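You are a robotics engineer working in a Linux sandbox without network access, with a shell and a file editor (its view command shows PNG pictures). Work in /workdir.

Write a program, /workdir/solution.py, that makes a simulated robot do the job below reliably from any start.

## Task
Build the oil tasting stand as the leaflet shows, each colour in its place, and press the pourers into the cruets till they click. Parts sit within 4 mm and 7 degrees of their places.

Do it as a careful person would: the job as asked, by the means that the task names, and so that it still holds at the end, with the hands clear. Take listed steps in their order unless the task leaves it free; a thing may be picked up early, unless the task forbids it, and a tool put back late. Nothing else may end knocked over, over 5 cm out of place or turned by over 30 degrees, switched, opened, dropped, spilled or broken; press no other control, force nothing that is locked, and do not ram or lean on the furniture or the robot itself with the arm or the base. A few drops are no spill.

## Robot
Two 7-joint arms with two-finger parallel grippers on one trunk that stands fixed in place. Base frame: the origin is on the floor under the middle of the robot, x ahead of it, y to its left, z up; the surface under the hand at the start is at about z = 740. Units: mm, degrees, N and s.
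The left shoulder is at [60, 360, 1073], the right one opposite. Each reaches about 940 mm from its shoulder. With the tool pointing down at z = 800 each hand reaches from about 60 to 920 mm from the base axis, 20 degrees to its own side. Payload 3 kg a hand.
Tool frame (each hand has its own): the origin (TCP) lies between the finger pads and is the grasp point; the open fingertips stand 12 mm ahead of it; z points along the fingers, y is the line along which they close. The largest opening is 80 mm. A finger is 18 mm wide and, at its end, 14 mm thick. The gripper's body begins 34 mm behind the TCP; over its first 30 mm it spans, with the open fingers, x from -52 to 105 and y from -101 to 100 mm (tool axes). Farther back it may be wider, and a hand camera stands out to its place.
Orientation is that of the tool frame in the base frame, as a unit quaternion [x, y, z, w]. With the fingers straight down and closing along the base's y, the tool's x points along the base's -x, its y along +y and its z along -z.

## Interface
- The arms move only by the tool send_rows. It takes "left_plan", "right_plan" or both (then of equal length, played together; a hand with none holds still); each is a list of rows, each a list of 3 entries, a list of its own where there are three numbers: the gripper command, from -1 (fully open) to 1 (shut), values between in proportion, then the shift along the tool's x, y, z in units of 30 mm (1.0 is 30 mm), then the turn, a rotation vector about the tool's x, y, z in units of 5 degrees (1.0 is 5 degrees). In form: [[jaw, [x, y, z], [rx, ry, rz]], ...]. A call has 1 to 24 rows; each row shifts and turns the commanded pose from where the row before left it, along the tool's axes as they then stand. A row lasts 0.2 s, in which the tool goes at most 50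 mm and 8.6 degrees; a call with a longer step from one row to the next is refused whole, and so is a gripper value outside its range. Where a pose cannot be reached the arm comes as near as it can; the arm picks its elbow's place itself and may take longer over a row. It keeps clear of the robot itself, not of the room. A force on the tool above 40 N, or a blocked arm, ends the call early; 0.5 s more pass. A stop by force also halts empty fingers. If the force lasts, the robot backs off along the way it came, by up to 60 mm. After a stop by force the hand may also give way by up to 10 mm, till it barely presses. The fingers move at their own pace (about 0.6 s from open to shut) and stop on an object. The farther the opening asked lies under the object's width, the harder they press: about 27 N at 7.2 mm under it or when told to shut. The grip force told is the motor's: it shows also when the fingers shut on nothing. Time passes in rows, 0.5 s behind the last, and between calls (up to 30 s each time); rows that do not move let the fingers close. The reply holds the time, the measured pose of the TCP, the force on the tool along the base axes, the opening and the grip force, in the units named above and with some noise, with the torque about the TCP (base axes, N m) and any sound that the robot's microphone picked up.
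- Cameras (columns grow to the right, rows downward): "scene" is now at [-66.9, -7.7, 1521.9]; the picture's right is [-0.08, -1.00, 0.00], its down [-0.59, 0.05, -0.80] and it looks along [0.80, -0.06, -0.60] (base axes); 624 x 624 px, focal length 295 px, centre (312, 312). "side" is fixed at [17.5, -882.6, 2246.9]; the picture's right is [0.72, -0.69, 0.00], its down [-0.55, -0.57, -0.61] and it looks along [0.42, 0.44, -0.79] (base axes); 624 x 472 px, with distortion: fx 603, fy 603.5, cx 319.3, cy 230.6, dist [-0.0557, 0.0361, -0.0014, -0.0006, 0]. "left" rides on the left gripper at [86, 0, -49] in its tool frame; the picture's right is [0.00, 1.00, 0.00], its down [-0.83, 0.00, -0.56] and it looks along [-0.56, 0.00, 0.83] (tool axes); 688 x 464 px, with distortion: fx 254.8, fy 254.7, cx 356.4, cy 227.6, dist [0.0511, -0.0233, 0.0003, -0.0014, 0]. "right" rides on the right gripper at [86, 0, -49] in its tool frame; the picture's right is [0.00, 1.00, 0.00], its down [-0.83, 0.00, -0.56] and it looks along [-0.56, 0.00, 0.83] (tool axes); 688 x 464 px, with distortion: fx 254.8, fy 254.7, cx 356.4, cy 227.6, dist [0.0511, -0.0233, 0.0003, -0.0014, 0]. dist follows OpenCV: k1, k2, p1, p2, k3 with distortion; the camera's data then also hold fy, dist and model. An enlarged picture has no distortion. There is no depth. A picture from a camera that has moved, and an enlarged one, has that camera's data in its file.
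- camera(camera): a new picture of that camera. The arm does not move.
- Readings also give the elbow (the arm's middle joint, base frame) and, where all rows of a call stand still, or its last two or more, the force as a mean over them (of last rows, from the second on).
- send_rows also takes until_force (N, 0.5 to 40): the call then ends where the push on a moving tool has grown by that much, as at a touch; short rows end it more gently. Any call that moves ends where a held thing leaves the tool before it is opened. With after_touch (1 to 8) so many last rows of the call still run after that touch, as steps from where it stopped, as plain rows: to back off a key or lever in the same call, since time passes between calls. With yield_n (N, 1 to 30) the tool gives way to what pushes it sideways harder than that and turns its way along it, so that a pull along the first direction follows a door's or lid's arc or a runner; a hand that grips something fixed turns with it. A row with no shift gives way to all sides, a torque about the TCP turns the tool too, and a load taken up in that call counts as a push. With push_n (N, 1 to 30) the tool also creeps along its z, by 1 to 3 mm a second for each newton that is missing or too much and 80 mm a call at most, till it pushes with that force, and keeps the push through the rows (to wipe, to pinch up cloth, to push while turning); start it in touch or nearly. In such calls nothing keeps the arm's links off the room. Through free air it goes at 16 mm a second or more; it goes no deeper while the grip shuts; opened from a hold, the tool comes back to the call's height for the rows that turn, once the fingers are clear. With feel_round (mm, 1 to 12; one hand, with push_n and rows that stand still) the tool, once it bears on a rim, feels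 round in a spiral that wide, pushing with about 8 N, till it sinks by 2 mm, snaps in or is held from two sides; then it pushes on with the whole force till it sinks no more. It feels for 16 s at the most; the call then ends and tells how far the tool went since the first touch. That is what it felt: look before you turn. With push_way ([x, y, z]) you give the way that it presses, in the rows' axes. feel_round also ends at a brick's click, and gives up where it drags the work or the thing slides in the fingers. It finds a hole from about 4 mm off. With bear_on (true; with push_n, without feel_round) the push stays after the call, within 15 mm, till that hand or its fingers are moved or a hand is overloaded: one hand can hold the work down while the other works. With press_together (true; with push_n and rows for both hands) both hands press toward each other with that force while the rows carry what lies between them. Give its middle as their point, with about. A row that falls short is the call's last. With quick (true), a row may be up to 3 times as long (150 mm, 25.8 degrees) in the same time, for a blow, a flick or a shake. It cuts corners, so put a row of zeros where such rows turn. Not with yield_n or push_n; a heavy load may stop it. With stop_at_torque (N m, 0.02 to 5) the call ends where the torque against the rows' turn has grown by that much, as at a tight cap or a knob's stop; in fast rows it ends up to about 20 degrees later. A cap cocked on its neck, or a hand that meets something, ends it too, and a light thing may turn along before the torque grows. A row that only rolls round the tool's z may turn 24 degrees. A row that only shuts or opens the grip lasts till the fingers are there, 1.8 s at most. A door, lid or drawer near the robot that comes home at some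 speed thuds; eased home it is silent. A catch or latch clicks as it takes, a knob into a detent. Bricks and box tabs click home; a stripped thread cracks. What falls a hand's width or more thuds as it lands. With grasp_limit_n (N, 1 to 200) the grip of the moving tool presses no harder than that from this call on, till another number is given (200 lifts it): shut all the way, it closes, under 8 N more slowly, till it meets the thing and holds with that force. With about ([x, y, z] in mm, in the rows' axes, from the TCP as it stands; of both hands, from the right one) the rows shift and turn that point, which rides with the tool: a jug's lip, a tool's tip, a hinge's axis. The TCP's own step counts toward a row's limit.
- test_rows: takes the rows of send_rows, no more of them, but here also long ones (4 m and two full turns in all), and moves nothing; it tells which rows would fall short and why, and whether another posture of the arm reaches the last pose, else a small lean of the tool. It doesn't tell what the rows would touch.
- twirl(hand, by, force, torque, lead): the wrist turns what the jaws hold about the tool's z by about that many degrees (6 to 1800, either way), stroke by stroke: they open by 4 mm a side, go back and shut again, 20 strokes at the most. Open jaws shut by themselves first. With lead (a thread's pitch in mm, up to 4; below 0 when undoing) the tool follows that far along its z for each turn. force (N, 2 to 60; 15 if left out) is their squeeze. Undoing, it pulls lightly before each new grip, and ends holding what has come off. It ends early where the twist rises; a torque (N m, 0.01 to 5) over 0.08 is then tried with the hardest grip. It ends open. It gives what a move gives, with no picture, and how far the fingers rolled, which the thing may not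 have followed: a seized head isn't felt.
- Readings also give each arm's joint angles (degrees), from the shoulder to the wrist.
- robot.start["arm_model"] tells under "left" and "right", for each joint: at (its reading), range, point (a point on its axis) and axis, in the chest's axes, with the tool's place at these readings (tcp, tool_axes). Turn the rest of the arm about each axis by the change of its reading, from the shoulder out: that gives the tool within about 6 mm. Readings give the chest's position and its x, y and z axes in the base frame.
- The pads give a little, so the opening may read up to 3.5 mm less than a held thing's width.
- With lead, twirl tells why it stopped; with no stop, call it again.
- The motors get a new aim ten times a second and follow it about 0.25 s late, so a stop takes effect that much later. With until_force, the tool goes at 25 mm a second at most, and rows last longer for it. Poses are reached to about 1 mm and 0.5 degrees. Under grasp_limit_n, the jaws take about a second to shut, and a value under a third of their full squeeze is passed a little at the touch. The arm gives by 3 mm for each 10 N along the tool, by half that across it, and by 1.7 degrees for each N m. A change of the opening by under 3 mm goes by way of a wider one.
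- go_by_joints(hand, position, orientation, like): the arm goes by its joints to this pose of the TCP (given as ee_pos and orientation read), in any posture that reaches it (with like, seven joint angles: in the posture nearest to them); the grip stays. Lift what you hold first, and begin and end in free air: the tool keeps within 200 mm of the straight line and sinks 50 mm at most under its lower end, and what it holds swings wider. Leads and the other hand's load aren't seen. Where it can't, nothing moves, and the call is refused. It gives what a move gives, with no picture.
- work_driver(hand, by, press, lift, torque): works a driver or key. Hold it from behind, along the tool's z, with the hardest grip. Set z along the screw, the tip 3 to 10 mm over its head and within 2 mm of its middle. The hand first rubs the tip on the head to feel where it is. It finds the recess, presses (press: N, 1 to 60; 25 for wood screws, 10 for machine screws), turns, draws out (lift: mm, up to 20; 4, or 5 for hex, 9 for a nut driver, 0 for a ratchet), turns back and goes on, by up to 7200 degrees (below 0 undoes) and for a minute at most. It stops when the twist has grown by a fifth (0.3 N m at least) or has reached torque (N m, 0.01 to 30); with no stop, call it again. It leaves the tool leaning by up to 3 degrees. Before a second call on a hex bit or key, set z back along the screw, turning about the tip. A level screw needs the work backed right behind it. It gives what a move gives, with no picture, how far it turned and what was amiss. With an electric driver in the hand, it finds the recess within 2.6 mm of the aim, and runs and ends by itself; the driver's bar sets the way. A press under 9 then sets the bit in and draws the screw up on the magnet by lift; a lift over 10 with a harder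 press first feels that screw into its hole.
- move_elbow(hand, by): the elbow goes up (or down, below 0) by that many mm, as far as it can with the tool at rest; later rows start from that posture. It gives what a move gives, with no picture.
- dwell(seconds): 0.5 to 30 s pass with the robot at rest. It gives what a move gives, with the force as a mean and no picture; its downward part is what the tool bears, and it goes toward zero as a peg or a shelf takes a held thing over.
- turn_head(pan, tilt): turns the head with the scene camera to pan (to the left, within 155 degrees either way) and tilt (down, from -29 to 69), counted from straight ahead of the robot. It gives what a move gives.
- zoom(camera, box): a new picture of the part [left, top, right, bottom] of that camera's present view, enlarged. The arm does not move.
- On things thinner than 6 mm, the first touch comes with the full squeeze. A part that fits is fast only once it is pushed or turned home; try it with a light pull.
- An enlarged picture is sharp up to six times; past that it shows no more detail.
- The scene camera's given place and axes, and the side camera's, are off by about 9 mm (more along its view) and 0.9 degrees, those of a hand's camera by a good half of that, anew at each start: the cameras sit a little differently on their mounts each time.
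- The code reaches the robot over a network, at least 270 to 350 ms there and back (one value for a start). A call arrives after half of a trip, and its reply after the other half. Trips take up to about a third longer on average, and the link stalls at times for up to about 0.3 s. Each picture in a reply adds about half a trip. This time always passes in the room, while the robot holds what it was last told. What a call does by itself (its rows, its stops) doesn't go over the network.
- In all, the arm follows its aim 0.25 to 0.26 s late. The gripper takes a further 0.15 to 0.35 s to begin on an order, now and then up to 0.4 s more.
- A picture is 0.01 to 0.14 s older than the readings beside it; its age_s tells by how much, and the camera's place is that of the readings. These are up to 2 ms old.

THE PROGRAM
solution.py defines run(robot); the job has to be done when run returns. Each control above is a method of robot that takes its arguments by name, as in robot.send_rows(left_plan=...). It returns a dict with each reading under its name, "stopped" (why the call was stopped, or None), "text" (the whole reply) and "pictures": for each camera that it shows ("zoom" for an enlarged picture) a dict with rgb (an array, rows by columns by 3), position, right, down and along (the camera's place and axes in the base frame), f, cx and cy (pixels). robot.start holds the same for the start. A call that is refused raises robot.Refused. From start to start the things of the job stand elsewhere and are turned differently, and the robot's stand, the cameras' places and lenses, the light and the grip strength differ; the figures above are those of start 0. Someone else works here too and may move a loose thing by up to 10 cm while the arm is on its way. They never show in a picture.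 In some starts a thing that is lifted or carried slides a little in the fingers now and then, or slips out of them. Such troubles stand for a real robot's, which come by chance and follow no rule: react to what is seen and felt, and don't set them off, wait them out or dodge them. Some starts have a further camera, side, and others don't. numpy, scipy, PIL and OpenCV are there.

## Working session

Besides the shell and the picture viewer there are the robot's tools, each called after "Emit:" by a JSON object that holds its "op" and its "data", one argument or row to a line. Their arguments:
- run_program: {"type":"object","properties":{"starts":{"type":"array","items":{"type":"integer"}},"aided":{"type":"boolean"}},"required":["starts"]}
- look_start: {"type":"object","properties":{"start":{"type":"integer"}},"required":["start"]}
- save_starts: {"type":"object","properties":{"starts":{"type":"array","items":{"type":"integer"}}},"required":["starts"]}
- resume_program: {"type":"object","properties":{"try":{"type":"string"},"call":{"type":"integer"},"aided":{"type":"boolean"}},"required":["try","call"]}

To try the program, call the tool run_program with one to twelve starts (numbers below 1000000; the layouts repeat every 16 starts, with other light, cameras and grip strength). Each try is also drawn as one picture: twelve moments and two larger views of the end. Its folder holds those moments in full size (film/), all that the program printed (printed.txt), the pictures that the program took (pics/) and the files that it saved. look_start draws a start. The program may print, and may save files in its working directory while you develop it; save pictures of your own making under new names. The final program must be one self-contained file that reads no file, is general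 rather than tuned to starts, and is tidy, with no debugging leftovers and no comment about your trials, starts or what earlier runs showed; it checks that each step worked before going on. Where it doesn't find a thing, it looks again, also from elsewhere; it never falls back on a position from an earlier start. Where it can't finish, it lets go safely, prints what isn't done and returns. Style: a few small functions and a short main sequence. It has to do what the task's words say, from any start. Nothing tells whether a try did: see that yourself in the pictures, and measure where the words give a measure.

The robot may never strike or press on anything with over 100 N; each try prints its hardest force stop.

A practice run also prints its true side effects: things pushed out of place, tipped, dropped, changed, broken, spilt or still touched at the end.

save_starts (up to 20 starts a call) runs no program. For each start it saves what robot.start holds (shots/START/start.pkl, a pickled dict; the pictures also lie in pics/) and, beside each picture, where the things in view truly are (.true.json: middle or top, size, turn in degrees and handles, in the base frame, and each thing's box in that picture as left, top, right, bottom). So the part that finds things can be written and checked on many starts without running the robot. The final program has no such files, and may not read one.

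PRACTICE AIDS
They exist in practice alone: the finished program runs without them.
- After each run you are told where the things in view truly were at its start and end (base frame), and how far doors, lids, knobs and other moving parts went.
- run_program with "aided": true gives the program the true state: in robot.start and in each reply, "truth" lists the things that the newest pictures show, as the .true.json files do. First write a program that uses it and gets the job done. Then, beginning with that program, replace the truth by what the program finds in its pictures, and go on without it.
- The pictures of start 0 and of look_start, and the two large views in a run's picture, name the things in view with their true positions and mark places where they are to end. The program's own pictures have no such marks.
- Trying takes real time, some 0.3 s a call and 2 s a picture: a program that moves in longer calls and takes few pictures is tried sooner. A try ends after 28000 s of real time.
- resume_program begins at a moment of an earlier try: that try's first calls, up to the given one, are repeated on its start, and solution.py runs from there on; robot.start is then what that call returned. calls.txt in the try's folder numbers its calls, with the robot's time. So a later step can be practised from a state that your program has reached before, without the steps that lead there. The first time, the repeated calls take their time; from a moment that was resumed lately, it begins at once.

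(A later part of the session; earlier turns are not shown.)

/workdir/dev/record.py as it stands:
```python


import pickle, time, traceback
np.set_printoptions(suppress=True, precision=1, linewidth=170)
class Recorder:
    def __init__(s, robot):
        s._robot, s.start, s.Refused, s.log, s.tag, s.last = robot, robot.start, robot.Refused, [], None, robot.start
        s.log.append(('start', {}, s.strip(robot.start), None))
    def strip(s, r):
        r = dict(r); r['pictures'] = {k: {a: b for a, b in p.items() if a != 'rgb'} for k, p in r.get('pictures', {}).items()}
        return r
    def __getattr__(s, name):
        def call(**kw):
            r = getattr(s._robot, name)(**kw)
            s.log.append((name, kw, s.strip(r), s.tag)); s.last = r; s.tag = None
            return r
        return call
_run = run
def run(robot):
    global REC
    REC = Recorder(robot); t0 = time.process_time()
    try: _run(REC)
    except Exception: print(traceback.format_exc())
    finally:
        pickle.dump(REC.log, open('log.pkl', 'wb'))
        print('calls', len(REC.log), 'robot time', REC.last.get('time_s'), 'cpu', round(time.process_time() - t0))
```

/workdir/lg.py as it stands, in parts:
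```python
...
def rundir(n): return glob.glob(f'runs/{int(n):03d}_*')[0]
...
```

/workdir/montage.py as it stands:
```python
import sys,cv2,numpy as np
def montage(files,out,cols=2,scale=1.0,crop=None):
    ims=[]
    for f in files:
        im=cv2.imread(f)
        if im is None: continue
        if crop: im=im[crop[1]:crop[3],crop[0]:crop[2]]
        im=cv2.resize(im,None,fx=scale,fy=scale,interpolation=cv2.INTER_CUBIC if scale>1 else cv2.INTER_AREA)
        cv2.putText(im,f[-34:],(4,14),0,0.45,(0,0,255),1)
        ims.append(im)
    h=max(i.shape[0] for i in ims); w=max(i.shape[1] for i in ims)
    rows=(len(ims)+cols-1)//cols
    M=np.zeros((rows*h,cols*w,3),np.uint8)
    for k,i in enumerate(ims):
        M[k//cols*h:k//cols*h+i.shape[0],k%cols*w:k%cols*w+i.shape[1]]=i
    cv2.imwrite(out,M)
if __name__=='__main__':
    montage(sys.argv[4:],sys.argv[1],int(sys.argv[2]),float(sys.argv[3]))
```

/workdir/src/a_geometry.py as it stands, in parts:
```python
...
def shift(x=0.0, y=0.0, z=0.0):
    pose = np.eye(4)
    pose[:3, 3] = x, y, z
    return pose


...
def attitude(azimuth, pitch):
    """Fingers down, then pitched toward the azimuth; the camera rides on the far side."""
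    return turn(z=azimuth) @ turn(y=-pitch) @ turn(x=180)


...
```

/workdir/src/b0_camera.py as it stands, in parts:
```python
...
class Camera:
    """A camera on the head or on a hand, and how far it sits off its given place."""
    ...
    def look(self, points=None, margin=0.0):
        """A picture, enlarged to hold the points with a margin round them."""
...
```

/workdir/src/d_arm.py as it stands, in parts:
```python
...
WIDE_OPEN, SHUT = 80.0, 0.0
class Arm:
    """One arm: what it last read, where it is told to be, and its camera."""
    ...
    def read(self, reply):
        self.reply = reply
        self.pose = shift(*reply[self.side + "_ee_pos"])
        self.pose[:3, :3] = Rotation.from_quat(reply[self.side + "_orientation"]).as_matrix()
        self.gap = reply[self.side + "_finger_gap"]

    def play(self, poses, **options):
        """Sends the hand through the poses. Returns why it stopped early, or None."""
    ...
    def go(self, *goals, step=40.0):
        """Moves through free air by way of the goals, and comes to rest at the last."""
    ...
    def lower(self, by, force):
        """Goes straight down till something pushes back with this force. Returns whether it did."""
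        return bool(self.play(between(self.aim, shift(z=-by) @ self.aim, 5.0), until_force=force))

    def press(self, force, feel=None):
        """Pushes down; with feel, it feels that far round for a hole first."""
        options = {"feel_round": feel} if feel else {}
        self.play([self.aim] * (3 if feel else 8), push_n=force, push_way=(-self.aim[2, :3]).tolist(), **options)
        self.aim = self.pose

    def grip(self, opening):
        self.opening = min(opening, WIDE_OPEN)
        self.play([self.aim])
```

```bash
cd /workdir && grep -c BUMP runs/007_start0/printed.txt; grep BUMP runs/007_start0/printed.txt | cut -c1-100; cat > dev/exp1.py <<'E'

def run(robot):
    a = Arm(robot, 'left')
    def rep(tag):
        r = a.reply; print(tag, a.pose[:3, 3], r.get('left_mean force', r['left_force']), r['left_torque'], a.gap, (r['stopped'] or '')[:60], r.get('heard'), [v for k, v in r.items() if 'touch' in k])
    a.go(shift(*a.rest[:3, 3]) @ attitude(90, 0), a.rest)
    A = attitude(0, 20); rise = 12 * np.cos(np.radians(20)) + 9 * np.sin(np.radians(20))
    for k, (x, cx, cy) in enumerate(((610, 668, 295), (666.7, 766, 386), (723.3, 827, 255))):
        a.opening = 40
        a.go(shift(x, 190, 930) @ A, shift(x, 190, 820) @ A)
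        a.lower(820 - 759.5 - rise, 8); rep('at pourer')
        a.grip(SHUT); z0 = a.pose[2, 3]; dx = a.pose[0, 3] - x
        a.go(shift(z=130) @ a.aim, step=15)
        seat = z0 - 758 + 855
        a.go(shift(cx + dx + (2 if k == 2 else 0), cy, a.aim[2, 3]) @ A, shift(cx + dx + (2 if k == 2 else 0), cy, seat + 18) @ A, step=15); rep(f'hover, seat {seat}')
        if k == 0:
            for i in range(11):
                a.play([shift(z=-2 if i < 7 else -1.5) @ a.aim] * 3); rep(f'step {a.pose[2,3]-seat:.1f}')
            a.play([shift(z=8) @ a.aim] * 3); rep('pull')
            a.lower(12, 3); rep('down')
        if k == 1:
            a.lower(13, 3); rep(f'partly {a.pose[2,3]-seat:.1f}')
        if k == 2:
            a.lower(22, 3); rep(f'touch {a.pose[2,3]-seat:.1f}')
            a.press(8, 3); rep(f'felt {a.pose[2,3]-seat:.1f}')
            a.play([a.aim] * 8, push_n=8, yield_n=1, push_way=(-a.aim[2, :3]).tolist()); a.aim = a.pose; rep(f'yield {a.pose[2,3]-seat:.1f}')
        a.grip(34); rep('open')
        a.play([a.aim] * 5); rep('wait')
        a.go(shift(z=60) @ a.aim, step=15); rep('up')
        a.go(shift(cx - 110, cy, 930) @ attitude(0, 55))
        a.camera.look(np.array([(cx, cy, 840), (cx, cy, 905)]), 15)
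        a.go(shift(cx - 110, cy, 960) @ A)
E
cat src/a_geometry.py src/b0_camera.py src/c_plan.py src/d_arm.py > solution.py; echo "class View:
    def __init__(s,*a): pass" >> solution.py; cat dev/exp1.py dev/record.py >> solution.py
```

```text
0
```

Emit:
{"op": "run_program", "data": {
  "starts": [0,16],
  "aided": true
}}

```text
start 0: the program ran to its end; ended at 63 s after 33 calls; force stops 1, the hardest at 40 N; side effects: os pourer0 is still touched; picture: runs/008_start0/film.png
truly, at the start (base frame, mm): oak post middle [848.0, 141.0, 782.0], turned -98.0 degrees; oak post middle [883.0, -281.0, 782.0], turned -118.0 degrees; cruet rail middle [883.0, -76.0, 757.0], turned -92.0 degrees; lemon oil cruet middle [827.0, 255.0, 797.0], turned -85.0 degrees; dipping dish middle [695.0, -300.0, 755.0], turned -79.0 degrees; lemon tile middle [740.0, -465.0, 765.0], turned -90.0 degrees; basil oil cruet middle [668.0, 295.0, 797.0], turned -106.0 degrees; dipping dish middle [572.0, -210.0, 755.0], turned -115.0 degrees; basil tile middle [640.0, -465.0, 765.0], turned -90.0 degrees; chilli oil cruet middle [836.0, 407.0, 797.0], turned -83.0 degrees; dipping dish middle [766.0, -381.0, 755.0], turned -80.0 degrees; chilli tile middle [790.0, -465.0, 765.0], turned -90.0 degrees; garlic oil cruet middle [766.0, 386.0, 797.0], turned -90.0 degrees; dipping dish middle [609.0, -314.0, 755.0], turned -100.0 degrees; garlic tile middle [690.0, -465.0, 765.0], turned -90.0 degrees; tasting sign middle [865.0, -385.0, 855.0], turned -90.0 degrees
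truly, at the end (base frame, mm): oak post middle [848.0, 141.0, 782.0], turned -98.0 degrees; oak post middle [883.0, -281.0, 782.0], turned -118.0 degrees; cruet rail middle [883.0, -76.0, 757.0], turned -92.0 degrees; lemon oil cruet middle [827.0, 255.0, 797.0], turned -85.0 degrees; dipping dish middle [695.0, -300.0, 755.0], turned -79.0 degrees; lemon tile middle [740.0, -465.0, 765.0], turned -90.0 degrees; basil oil cruet middle [668.0, 295.0, 798.0], turned -106.0 degrees; dipping dish middle [572.0, -210.0, 755.0], turned -115.0 degrees; basil tile middle [640.0, -465.0, 765.0], turned -90.0 degrees; chilli oil cruet middle [836.0, 407.0, 797.0], turned -83.0 degrees; dipping dish middle [766.0, -381.0, 755.0], turned -80.0 degrees; chilli tile middle [790.0, -465.0, 765.0], turned -90.0 degrees; garlic oil cruet middle [766.0, 386.0, 797.0], turned -90.0 degrees; dipping dish middle [609.0, -314.0, 755.0], turned -100.0 degrees; garlic tile middle [690.0, -465.0, 765.0], turned -90.0 degrees; tasting sign middle [865.0, -385.0, 855.0], turned -90.0 degrees
at pourer [610.1 190.8 774.1] [0.2, 0.5, 0.5] [0.03, -0.01, 0.0] 39.9  None []
hover, seat 870.6 [668.1 295.  888.2] [0.4, 0.7, -0.2] [-0.04, -0.02, 0.0] 21.7  None []
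step 15.9 [667.8 295.1 886.5] [0.07, -0.11, -0.22] [0.0, 0.0, 0.01] 21.7  None []
step 14.4 [667.6 295.2 885. ] [-0.04, 0.1, 0.12] [-0.01, -0.01, -0.01] 21.7  None []
step 11.7 [668.3 294.2 882.3] [-0.17, -0.02, 0.01] [-0.01, -0.01, 0.01] 21.7  None []
step 9.4 [668.2 294.7 880. ] [-0.11, 0.54, -0.1] [0.0, -0.01, 0.01] 21.7  None []
step 6.5 [668.2 294.6 877.1] [-0.03, 0.31, -0.19] [0.05, -0.03, -0.01] 21.7  None []
step 4.4 [668.1 294.7 875. ] [-0.19, 0.22, -0.1] [-0.02, -0.04, 0.0] 21.7  None []
step 2.3 [668.4 294.8 872.9] [-0.18, -0.02, -0.35] [0.0, 0.04, 0.01] 21.7  None []
step 1.5 [668.2 294.6 872.1] [0.16, 0.13, 0.11] [0.01, 0.05, 0.01] 21.7  None []
step -0.2 [668.5 295.1 870.4] [-0.04, 0.21, 2.1] [0.1, 0.02, 0.0] 21.7  snap []
step -0.3 [668.6 294.8 870.3] [0.19, -0.13, 4.51] [0.2, 0.02, 0.02] 21.4  None []
step -0.3 [668.2 295.  870.3] [0.74, -0.6, 6.12] [0.05, -0.03, 0.01] 21.4  None []
pull [668.4 295.6 875.2] [0.09, 0.59, -1.61] [0.0, 0.0, 0.0] 21.4  None []
down [669.  295.3 870.3] [0.6, 0.4, 0.1] [0.01, -0.02, 0.03] 21.4 stopped in row 3 (left hand): the force on the tool changed  None []
open [668.5 295.5 870.2] [-0.12, 0.11, -0.05] [-0.01, -0.02, -0.02] 33.5  None []
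wait [668.5 295.5 870.2] [0.04, 0.04, 0.03] [0.01, -0.01, 0.02] 33.5  None []
up [668.6 295.5 929.9] [-0.15, 0.02, 0.15] [0.01, 0.01, 0.02] 33.5  None []
Traceback (most recent call last):
  File "solution.py", line 352, in run
    try: _run(REC)
         ~~~~^^^^^
  File "solution.py", line 308, in run
    a.go(shift(x, 190, 930) @ A, shift(x, 190, 820) @ A)
    ~~~~^^^^^^^^^^^^^^^^^^^^^^^^^^^^^^^^^^^^^^^^^^^^^^^^
  File "solution.py", line 277, in go
    raise Trouble(f"the {self.side} arm was stopped: {stopped}")
<run_path>.Trouble: the left arm was stopped: stopped in row 10 (left hand): the force on the tool passed its limit at 40 N (the readings are from after the stop); the commanded pose is now the measured one

calls 34 robot time 63.2 cpu 0

start 16: the program ran to its end; ended at 158 s after 74 calls; force stops 0; side effects: none; picture: runs/008_start16/film.png
truly, at the start (base frame, mm): oak post middle [848.0, 141.0, 782.0], turned -98.0 degrees; oak post middle [883.0, -281.0, 782.0], turned -118.0 degrees; cruet rail middle [883.0, -76.0, 757.0], turned -92.0 degrees; lemon oil cruet middle [827.0, 255.0, 797.0], turned -85.0 degrees; dipping dish middle [695.0, -300.0, 755.0], turned -79.0 degrees; lemon tile middle [740.0, -465.0, 765.0], turned -90.0 degrees; basil oil cruet middle [668.0, 295.0, 797.0], turned -106.0 degrees; dipping dish middle [572.0, -210.0, 755.0], turned -115.0 degrees; basil tile middle [640.0, -465.0, 765.0], turned -90.0 degrees; chilli oil cruet middle [836.0, 407.0, 797.0], turned -83.0 degrees; dipping dish middle [766.0, -381.0, 755.0], turned -80.0 degrees; chilli tile middle [790.0, -465.0, 765.0], turned -90.0 degrees; garlic oil cruet middle [766.0, 386.0, 797.0], turned -90.0 degrees; dipping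 dish middle [609.0, -314.0, 755.0], turned -100.0 degrees; garlic tile middle [690.0, -465.0, 765.0], turned -90.0 degrees; tasting sign middle [865.0, -385.0, 855.0], turned -90.0 degrees
truly, at the end (base frame, mm): oak post middle [848.0, 141.0, 782.0], turned -98.0 degrees; oak post middle [883.0, -281.0, 782.0], turned -118.0 degrees; cruet rail middle [883.0, -76.0, 757.0], turned -92.0 degrees; lemon oil cruet middle [828.0, 257.0, 797.0], turned -85.0 degrees; dipping dish middle [695.0, -300.0, 755.0], turned -79.0 degrees; lemon tile middle [740.0, -465.0, 765.0], turned -90.0 degrees; basil oil cruet middle [667.0, 295.0, 797.0], turned -105.0 degrees; dipping dish middle [572.0, -210.0, 755.0], turned -115.0 degrees; basil tile middle [640.0, -465.0, 765.0], turned -90.0 degrees; chilli oil cruet middle [836.0, 407.0, 797.0], turned -83.0 degrees; dipping dish middle [766.0, -381.0, 755.0], turned -80.0 degrees; chilli tile middle [790.0, -465.0, 765.0], turned -90.0 degrees; garlic oil cruet middle [766.0, 386.0, 797.0], turned -90.0 degrees; dipping dish middle [609.0, -314.0, 755.0], turned -100.0 degrees; garlic tile middle [690.0, -465.0, 765.0], turned -90.0 degrees; tasting sign middle [865.0, -385.0, 855.0], turned -90.0 degrees
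.5 885. ] [0.49, 0.11, -0.18] [-0.01, -0.02, -0.02] 21.5  None []
step 12.2 [666.6 295.4 882.8] [0.15, -0.16, -0.12] [-0.03, 0.0, -0.04] 21.5  None []
step 10.2 [666.8 295.4 880.8] [0.28, 0.03, 0.03] [-0.01, 0.01, -0.03] 21.5  None []
step 8.2 [666.7 295.5 878.8] [0.5, 0.11, -0.08] [0.02, -0.03, 0.03] 21.5  None []
step 5.9 [667.1 294.9 876.5] [0.05, -0.26, -0.35] [-0.02, -0.01, 0.0] 21.5  None []
step 3.3 [666.6 293.8 873.9] [0.28, 0.25, -0.09] [0.03, 0.02, 0.02] 21.5  None []
step 2.4 [666.6 294.8 873. ] [0.59, 0.37, -0.2] [0.04, -0.03, 0.0] 21.5  None []
step 1.7 [666.8 294.9 872.3] [0.59, 0.09, 0.34] [0.04, -0.04, -0.01] 21.5  None []
step 0.2 [665.9 295.2 870.8] [0.22, 0.57, 2.22] [0.03, -0.06, 0.04] 21.5  snap []
step 0.2 [666.  295.2 870.8] [-0.43, 0.29, 4.63] [0.08, -0.1, 0.01] 21.5  None []
pull [666.6 295.1 875.6] [-0.03, 0.01, -1.63] [-0.04, 0.02, 0.04] 21.5  None []
down [666.2 295.2 871. ] [-0.7, 0.6, -1.1] [0.03, 0.04, -0.02] 21.5 stopped in row 3 (left hand): the force on the tool changed  None []
open [666.2 295.2 871.1] [-0.03, -0.08, 0.16] [0.03, 0.03, 0.01] 34.3  None []
wait [666.2 295.2 871.1] [0.12, -0.22, 0.22] [-0.02, 0.0, -0.03] 34.3  None []
up [667.2 294.9 930.3] [-0.1, 0.2, 0.4] [0.0, 0.01, -0.03] 34.3  None []
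at pourer [668.5 191.3 775.2] [-0.7, -0.6, 1.0] [-0.04, 0.01, 0.02] 40.4  None []
hover, seat 872.6 [768.2 386.1 889.3] [-0.14, 0.04, 0.06] [0.01, -0.02, -0.01] 21.3  None []
partly 4.6 [768.8 386.5 877.2] [0.4, 0.0, 0.2] [0.03, 0.01, 0.0] 21.3  None []
open [768.8 386.5 877.3] [-0.04, 0.1, -0.3] [0.02, 0.04, 0.02] 34.5  None []
wait [768.8 386.5 877.3] [0.05, -0.04, -0.23] [0.01, 0.0, -0.02] 34.5  None []
up [768.7 385.  937.1] [-0.01, -0.34, 0.2] [-0.02, 0.01, 0.01] 34.5  None []
at pourer [722.3 191.6 773.3] [0.3, 0.7, 0.5] [-0.03, -0.04, 0.01] 40.4  None []
hover, seat 870.5 [827.5 254.6 888.4] [0.0, 0.6, 0.4] [0.0, -0.01, 0.0] 21.3  None []
touch 0.9 [828.2 255.3 871.4] [-0.3, 0.2, 0.9] [0.0, -0.04, -0.02] 21.3 stopped in row 5 (left hand): the force on the tool changed  snap []
felt -0.3 [829.4 257.1 870.2] [-0.19, 0.01, 7.73] [-0.12, 0.06, -0.03] 21.3  None [[0.8, 2.4, -1.2]]
yield -0.4 [829.1 256.8 870.1] [-0.88, -1.12, 7.95] [-0.02, 0.05, 0.05] 21.3  None []
open [829.1 256.9 870.1] [0.04, 0.11, 0.0] [0.01, 0.03, 0.0] 33.5  None []
wait [829.1 256.9 870.1] [-0.11, -0.01, 0.15] [-0.01, 0.0, -0.02] 33.5  None []
up [828.7 256.2 931.2] [-0.8, 0.3, 0.4] [0.0, 0.02, 0.02] 33.5  None []
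calls 75 robot time 157.4 cpu 0
```

```bash
cd /workdir; ls -ld --time-style=full-iso runs/00[89]*/{solution.py,printed.txt}; head -8 runs/008*/printed.txt; python3 lg.py "montage([picfile(n,i) for n in (8,9) for i in picmap(n)],'v/a.png',3,.6)"
```

```text
-rw-r--r-- 1 agent agent  2133 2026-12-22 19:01:49.065908336 +0000 runs/008_start0/printed.txt
-rw-r--r-- 1 agent agent 15402 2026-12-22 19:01:09.367081192 +0000 runs/008_start0/solution.py
-rw-r--r-- 1 agent agent  2778 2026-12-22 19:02:48.343632086 +0000 runs/008_start16/printed.txt
-rw-r--r-- 1 agent agent 15402 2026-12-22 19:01:09.253585709 +0000 runs/008_start16/solution.py
==> runs/008_start0/printed.txt <==
at pourer [610.1 190.8 774.1] [0.2, 0.5, 0.5] [0.03, -0.01, 0.0] 39.9  None []
hover, seat 870.6 [668.1 295.  888.2] [0.4, 0.7, -0.2] [-0.04, -0.02, 0.0] 21.7  None []
step 15.9 [667.8 295.1 886.5] [0.07, -0.11, -0.22] [0.0, 0.0, 0.01] 21.7  None []
step 14.4 [667.6 295.2 885. ] [-0.04, 0.1, 0.12] [-0.01, -0.01, -0.01] 21.7  None []
step 11.7 [668.3 294.2 882.3] [-0.17, -0.02, 0.01] [-0.01, -0.01, 0.01] 21.7  None []
step 9.4 [668.2 294.7 880. ] [-0.11, 0.54, -0.1] [0.0, -0.01, 0.01] 21.7  None []
step 6.5 [668.2 294.6 877.1] [-0.03, 0.31, -0.19] [0.05, -0.03, -0.01] 21.7  None []
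step 4.4 [668.1 294.7 875. ] [-0.19, 0.22, -0.1] [-0.02, -0.04, 0.0] 21.7  None []

==> runs/008_start16/printed.txt <==
at pourer [609.3 190.2 773.6] [0.5, 0.1, -0.2] [0.01, 0.01, 0.01] 39.8  None []
hover, seat 870.6 [667.3 295.3 887.8] [0.04, -0.06, -0.52] [0.01, 0.06, -0.01] 21.5  None []
step 15.7 [666.7 295.6 886.3] [-0.12, 0.24, -0.21] [0.01, 0.01, -0.03] 21.5  None []
step 14.4 [666.8 295.5 885. ] [0.49, 0.11, -0.18] [-0.01, -0.02, -0.02] 21.5  None []
step 12.2 [666.6 295.4 882.8] [0.15, -0.16, -0.12] [-0.03, 0.0, -0.04] 21.5  None []
step 10.2 [666.8 295.4 880.8] [0.28, 0.03, 0.03] [-0.01, 0.01, -0.03] 21.5  None []
step 8.2 [666.7 295.5 878.8] [0.5, 0.11, -0.08] [0.02, -0.03, 0.03] 21.5  None []
step 5.9 [667.1 294.9 876.5] [0.05, -0.26, -0.35] [-0.02, -0.01, 0.0] 21.5  None []Traceback (most recent call last):
  File "/workdir/lg.py", line 31, in <module>
    if __name__=='__main__': exec(sys.argv[1])
                             ~~~~^^^^^^^^^^^^^
  File "<string>", line 1, in <module>
  File "/workdir/lg.py", line 9, in picmap
    files=sorted((f for f in glob.glob(f'{rundir(n)}/pics/*.png') if '/000_' not in f),key=lambda f:int(f.split('/')[-1].split('_')[0]))
                                          ~~~~~~^^^
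  File "/workdir/lg.py", line 4, in rundir
    def rundir(n): return glob.glob(f'runs/{int(n):03d}_*')[0]
                          ~~~~~~~~~~~~~~~~~~~~~~~~~~~~~~~~~^^^
IndexError: list index out of range
```

View /workdir/v/a.png

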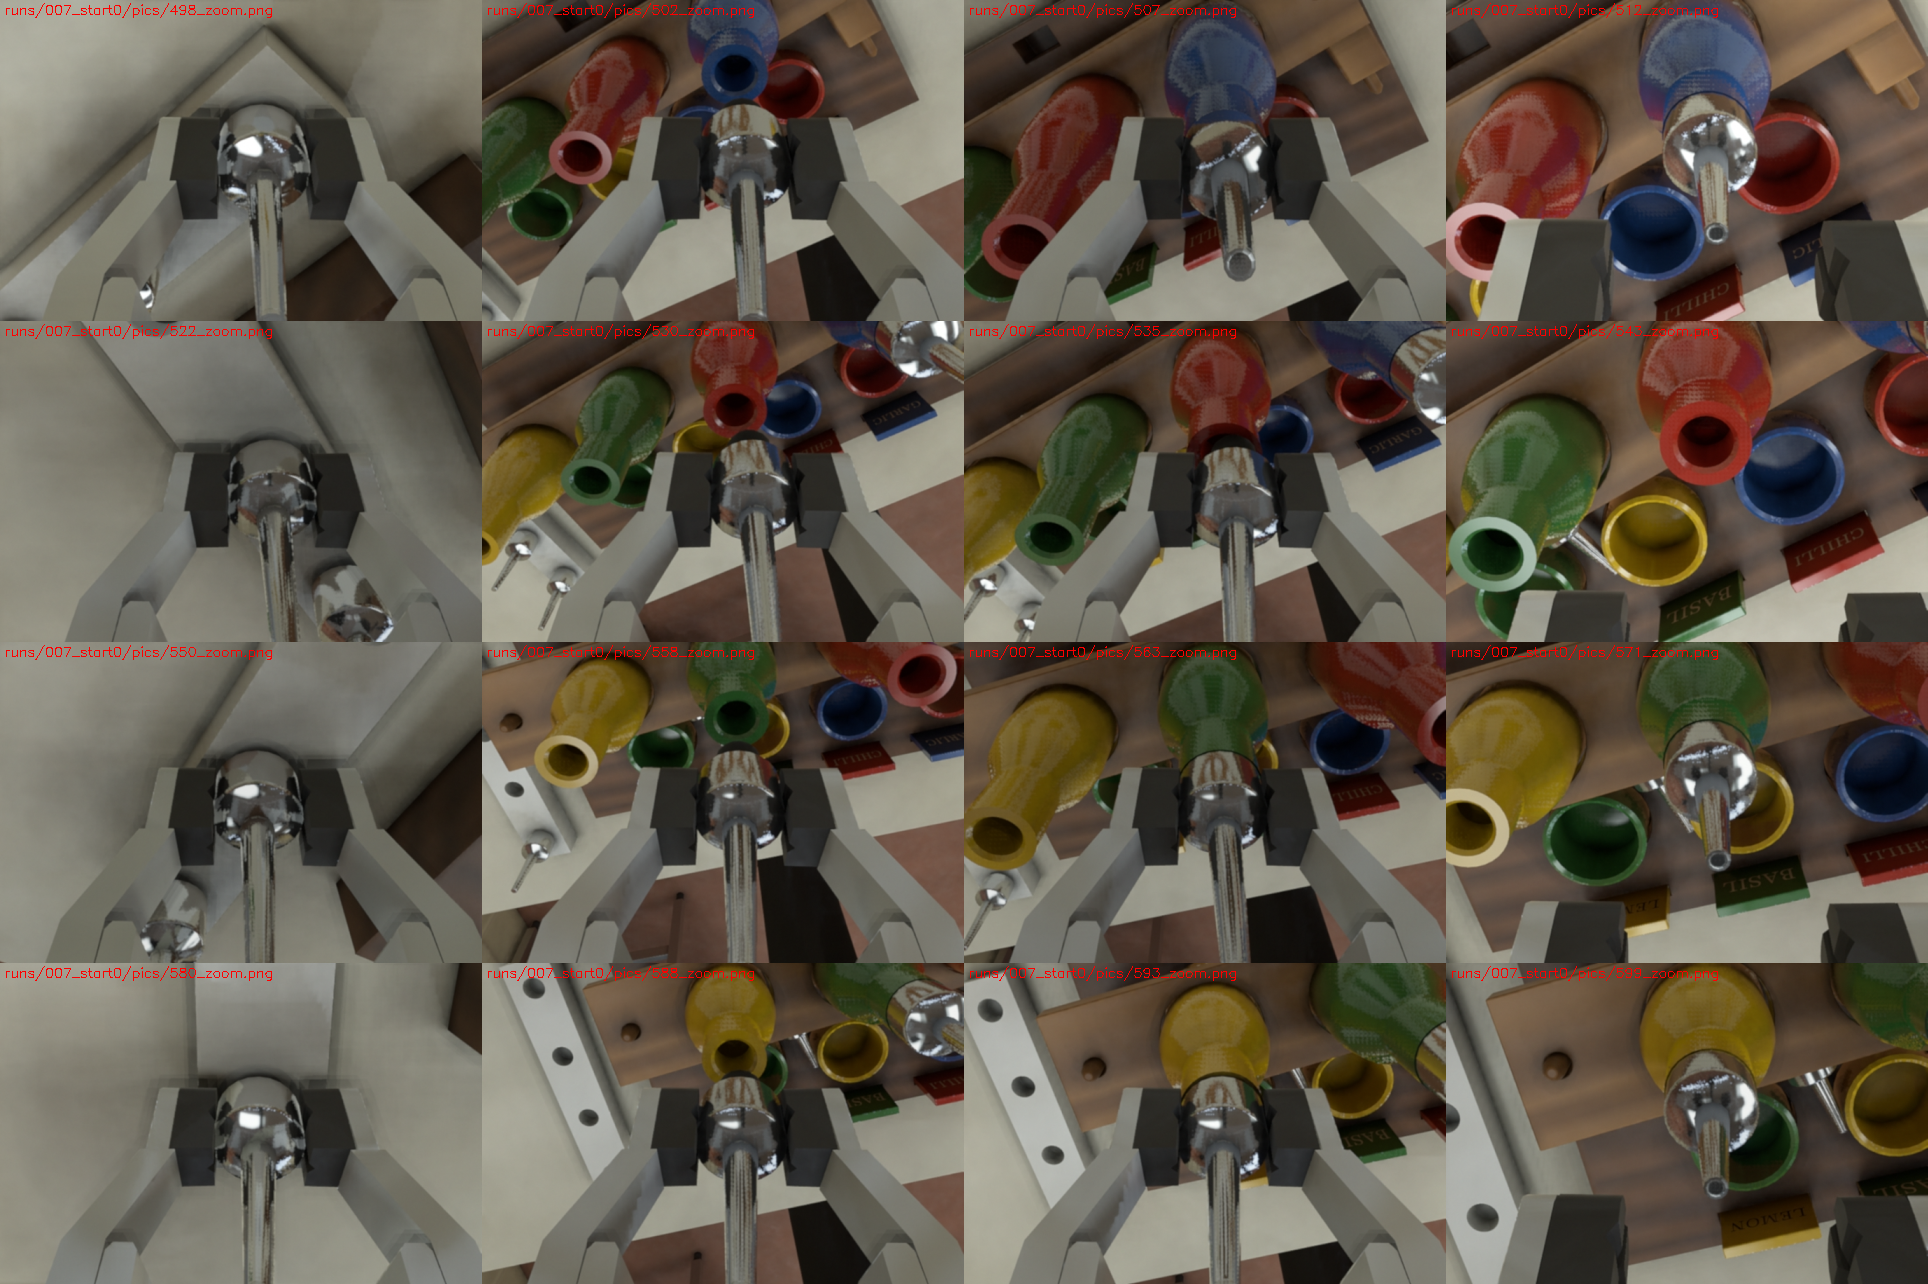

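```bash
cd /workdir && python3 - <<'E'
s=open('lg.py').read()
s=s.replace("def rundir(n): return glob.glob(f'runs/{int(n):03d}_*')[0]","def rundir(n): return glob.glob(f'runs/{n:03d}_*' if isinstance(n,int) else f'runs/{n[0]:03d}_start{n[1]}')[0]")
open('lg.py','w').write(s)
E
cat colours.py | head -40
```

```text
import json,pickle,numpy as np,cv2,os
import matplotlib; matplotlib.use('Agg'); import matplotlib.pyplot as plt
C={}
for s in os.listdir('shots'):
    d=pickle.load(open(f'shots/{s}/start.pkl','rb'))
    for cam in('scene','left','right'):
        p=d['pictures'][cam]; im=p['rgb'].astype(np.float32); T=json.load(open(f'shots/{s}/pics/000_{cam}.true.json'))['things']
        def px(P):
            q=(np.array(P,float)-p['position'])@np.array([p['right'],p['down'],p['along']]).T; x=q[...,:2]/q[...,2:]
            if 'dist' in p: r2=(x*x).sum(-1,keepdims=True); x=x*(1+p['dist'][0]*r2+p['dist'][1]*r2*r2)
            uv=(x*p['f']+[p['cx'],p['cy']]).astype(int).reshape(-1,2); ok=(uv>=0).all(1)&(uv[:,0]<im.shape[1])&(uv[:,1]<im.shape[0]); return im[uv[ok,1],uv[ok,0]]
        tb=px([(x,y,740) for x in range(520,900,20) for y in range(-500,500,20)]); b=tb.sum(1); w=np.median(tb[(b>np.percentile(b,60))&(b<np.percentile(b,85))],0)
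        def add(n,v):
            if len(v): C.setdefault(n,[]).extend((v/w).tolist())
        add('board',px([(x,y,762) for x in(720,740,780) for y in(-150,-50,50)])); add('table',tb[::60])
        for t in T:
            if 'box' not in t: continue
            n=t['name']; c=np.array(t['centre'])
            if 'cruet' in n and 'rail' not in n: add(n.split()[0],px([c+[0,0,z] for z in(0,10,20,30)]))
            if 'tile' in n: add(n.split()[0],px([c+[0,y,15] for y in(-10,10)]))
            if 'post' in n: add('oak',px([c+[0,0,z] for z in(-15,0,15)]))
fig,ax=plt.subplots(1,2,figsize=(16,7))
for n,col in dict(board='k',table='gray',lemon='gold',basil='g',chilli='r',garlic='b',oak='orange').items():
    v=np.array(C[n],np.float32); h=cv2.cvtColor(v[None],cv2.COLOR_RGB2HSV)[0]; hue=(h[:,0]+40)%360-40
    ax[0].scatter(hue,h[:,1],s=4,c=col); ax[1].scatter(hue,h[:,2],s=4,c=col)
ax[1].set_xlim(-20,70); ax[0].set_xticks(range(-40,300,20)); ax[0].grid(); ax[1].grid(); plt.tight_layout(); plt.savefig('v/a.png',dpi=90)
```

```bash
cd /workdir && cat > dev/exp2.py <<'E'

def run(robot):
    arms = [Arm(robot, s) for s in ('left', 'right')]
    robot.turn_head(pan=-3, tilt=38)
    for arm, s in zip(arms, (1, -1)):
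        arm.go(shift(*arm.rest[:3, 3]) @ attitude(90 * s, 0), arm.rest)
    scene = Camera(robot, 'scene', robot.camera(camera='scene')['pictures']['scene'])
    for y0, y1 in ((-600, 520), (-620, -130), (-260, 200), (80, 520)):
        REC.tag = dict(tag='survey'); scene.look(np.array([(x, y, z) for x in (520, 1000) for y in (y0, y1) for z in (740, 860)]))
    for arm, s in zip(arms, (1, -1)):
        for x, y, z, az, pt in ((-60, 60, 190, 50, 5), (-110, 0, 170, 0, 30), (-130, -20, 130, -25, 50)):
            arm.go(shift(720 + x, -50 + y * s, 740 + z) @ attitude(az * s, pt))
            REC.tag = dict(tag='board', side=arm.side, hand=arm.pose); arm.camera.look()
        arm.go(shift(600, -50, 1000) @ attitude(0, 30), shift(640, 320 * s, 1000) @ attitude(0, 45))
        REC.tag = dict(tag='over', side=arm.side, hand=arm.pose); arm.camera.look()
        arm.go(arm.rest)
E
cat src/a_geometry.py src/b0_camera.py src/c_plan.py src/d_arm.py > solution.py; echo "class View:
    def __init__(s,*a): pass" >> solution.py; cat dev/exp2.py dev/record.py >> solution.py
```

```text
(no output)
```

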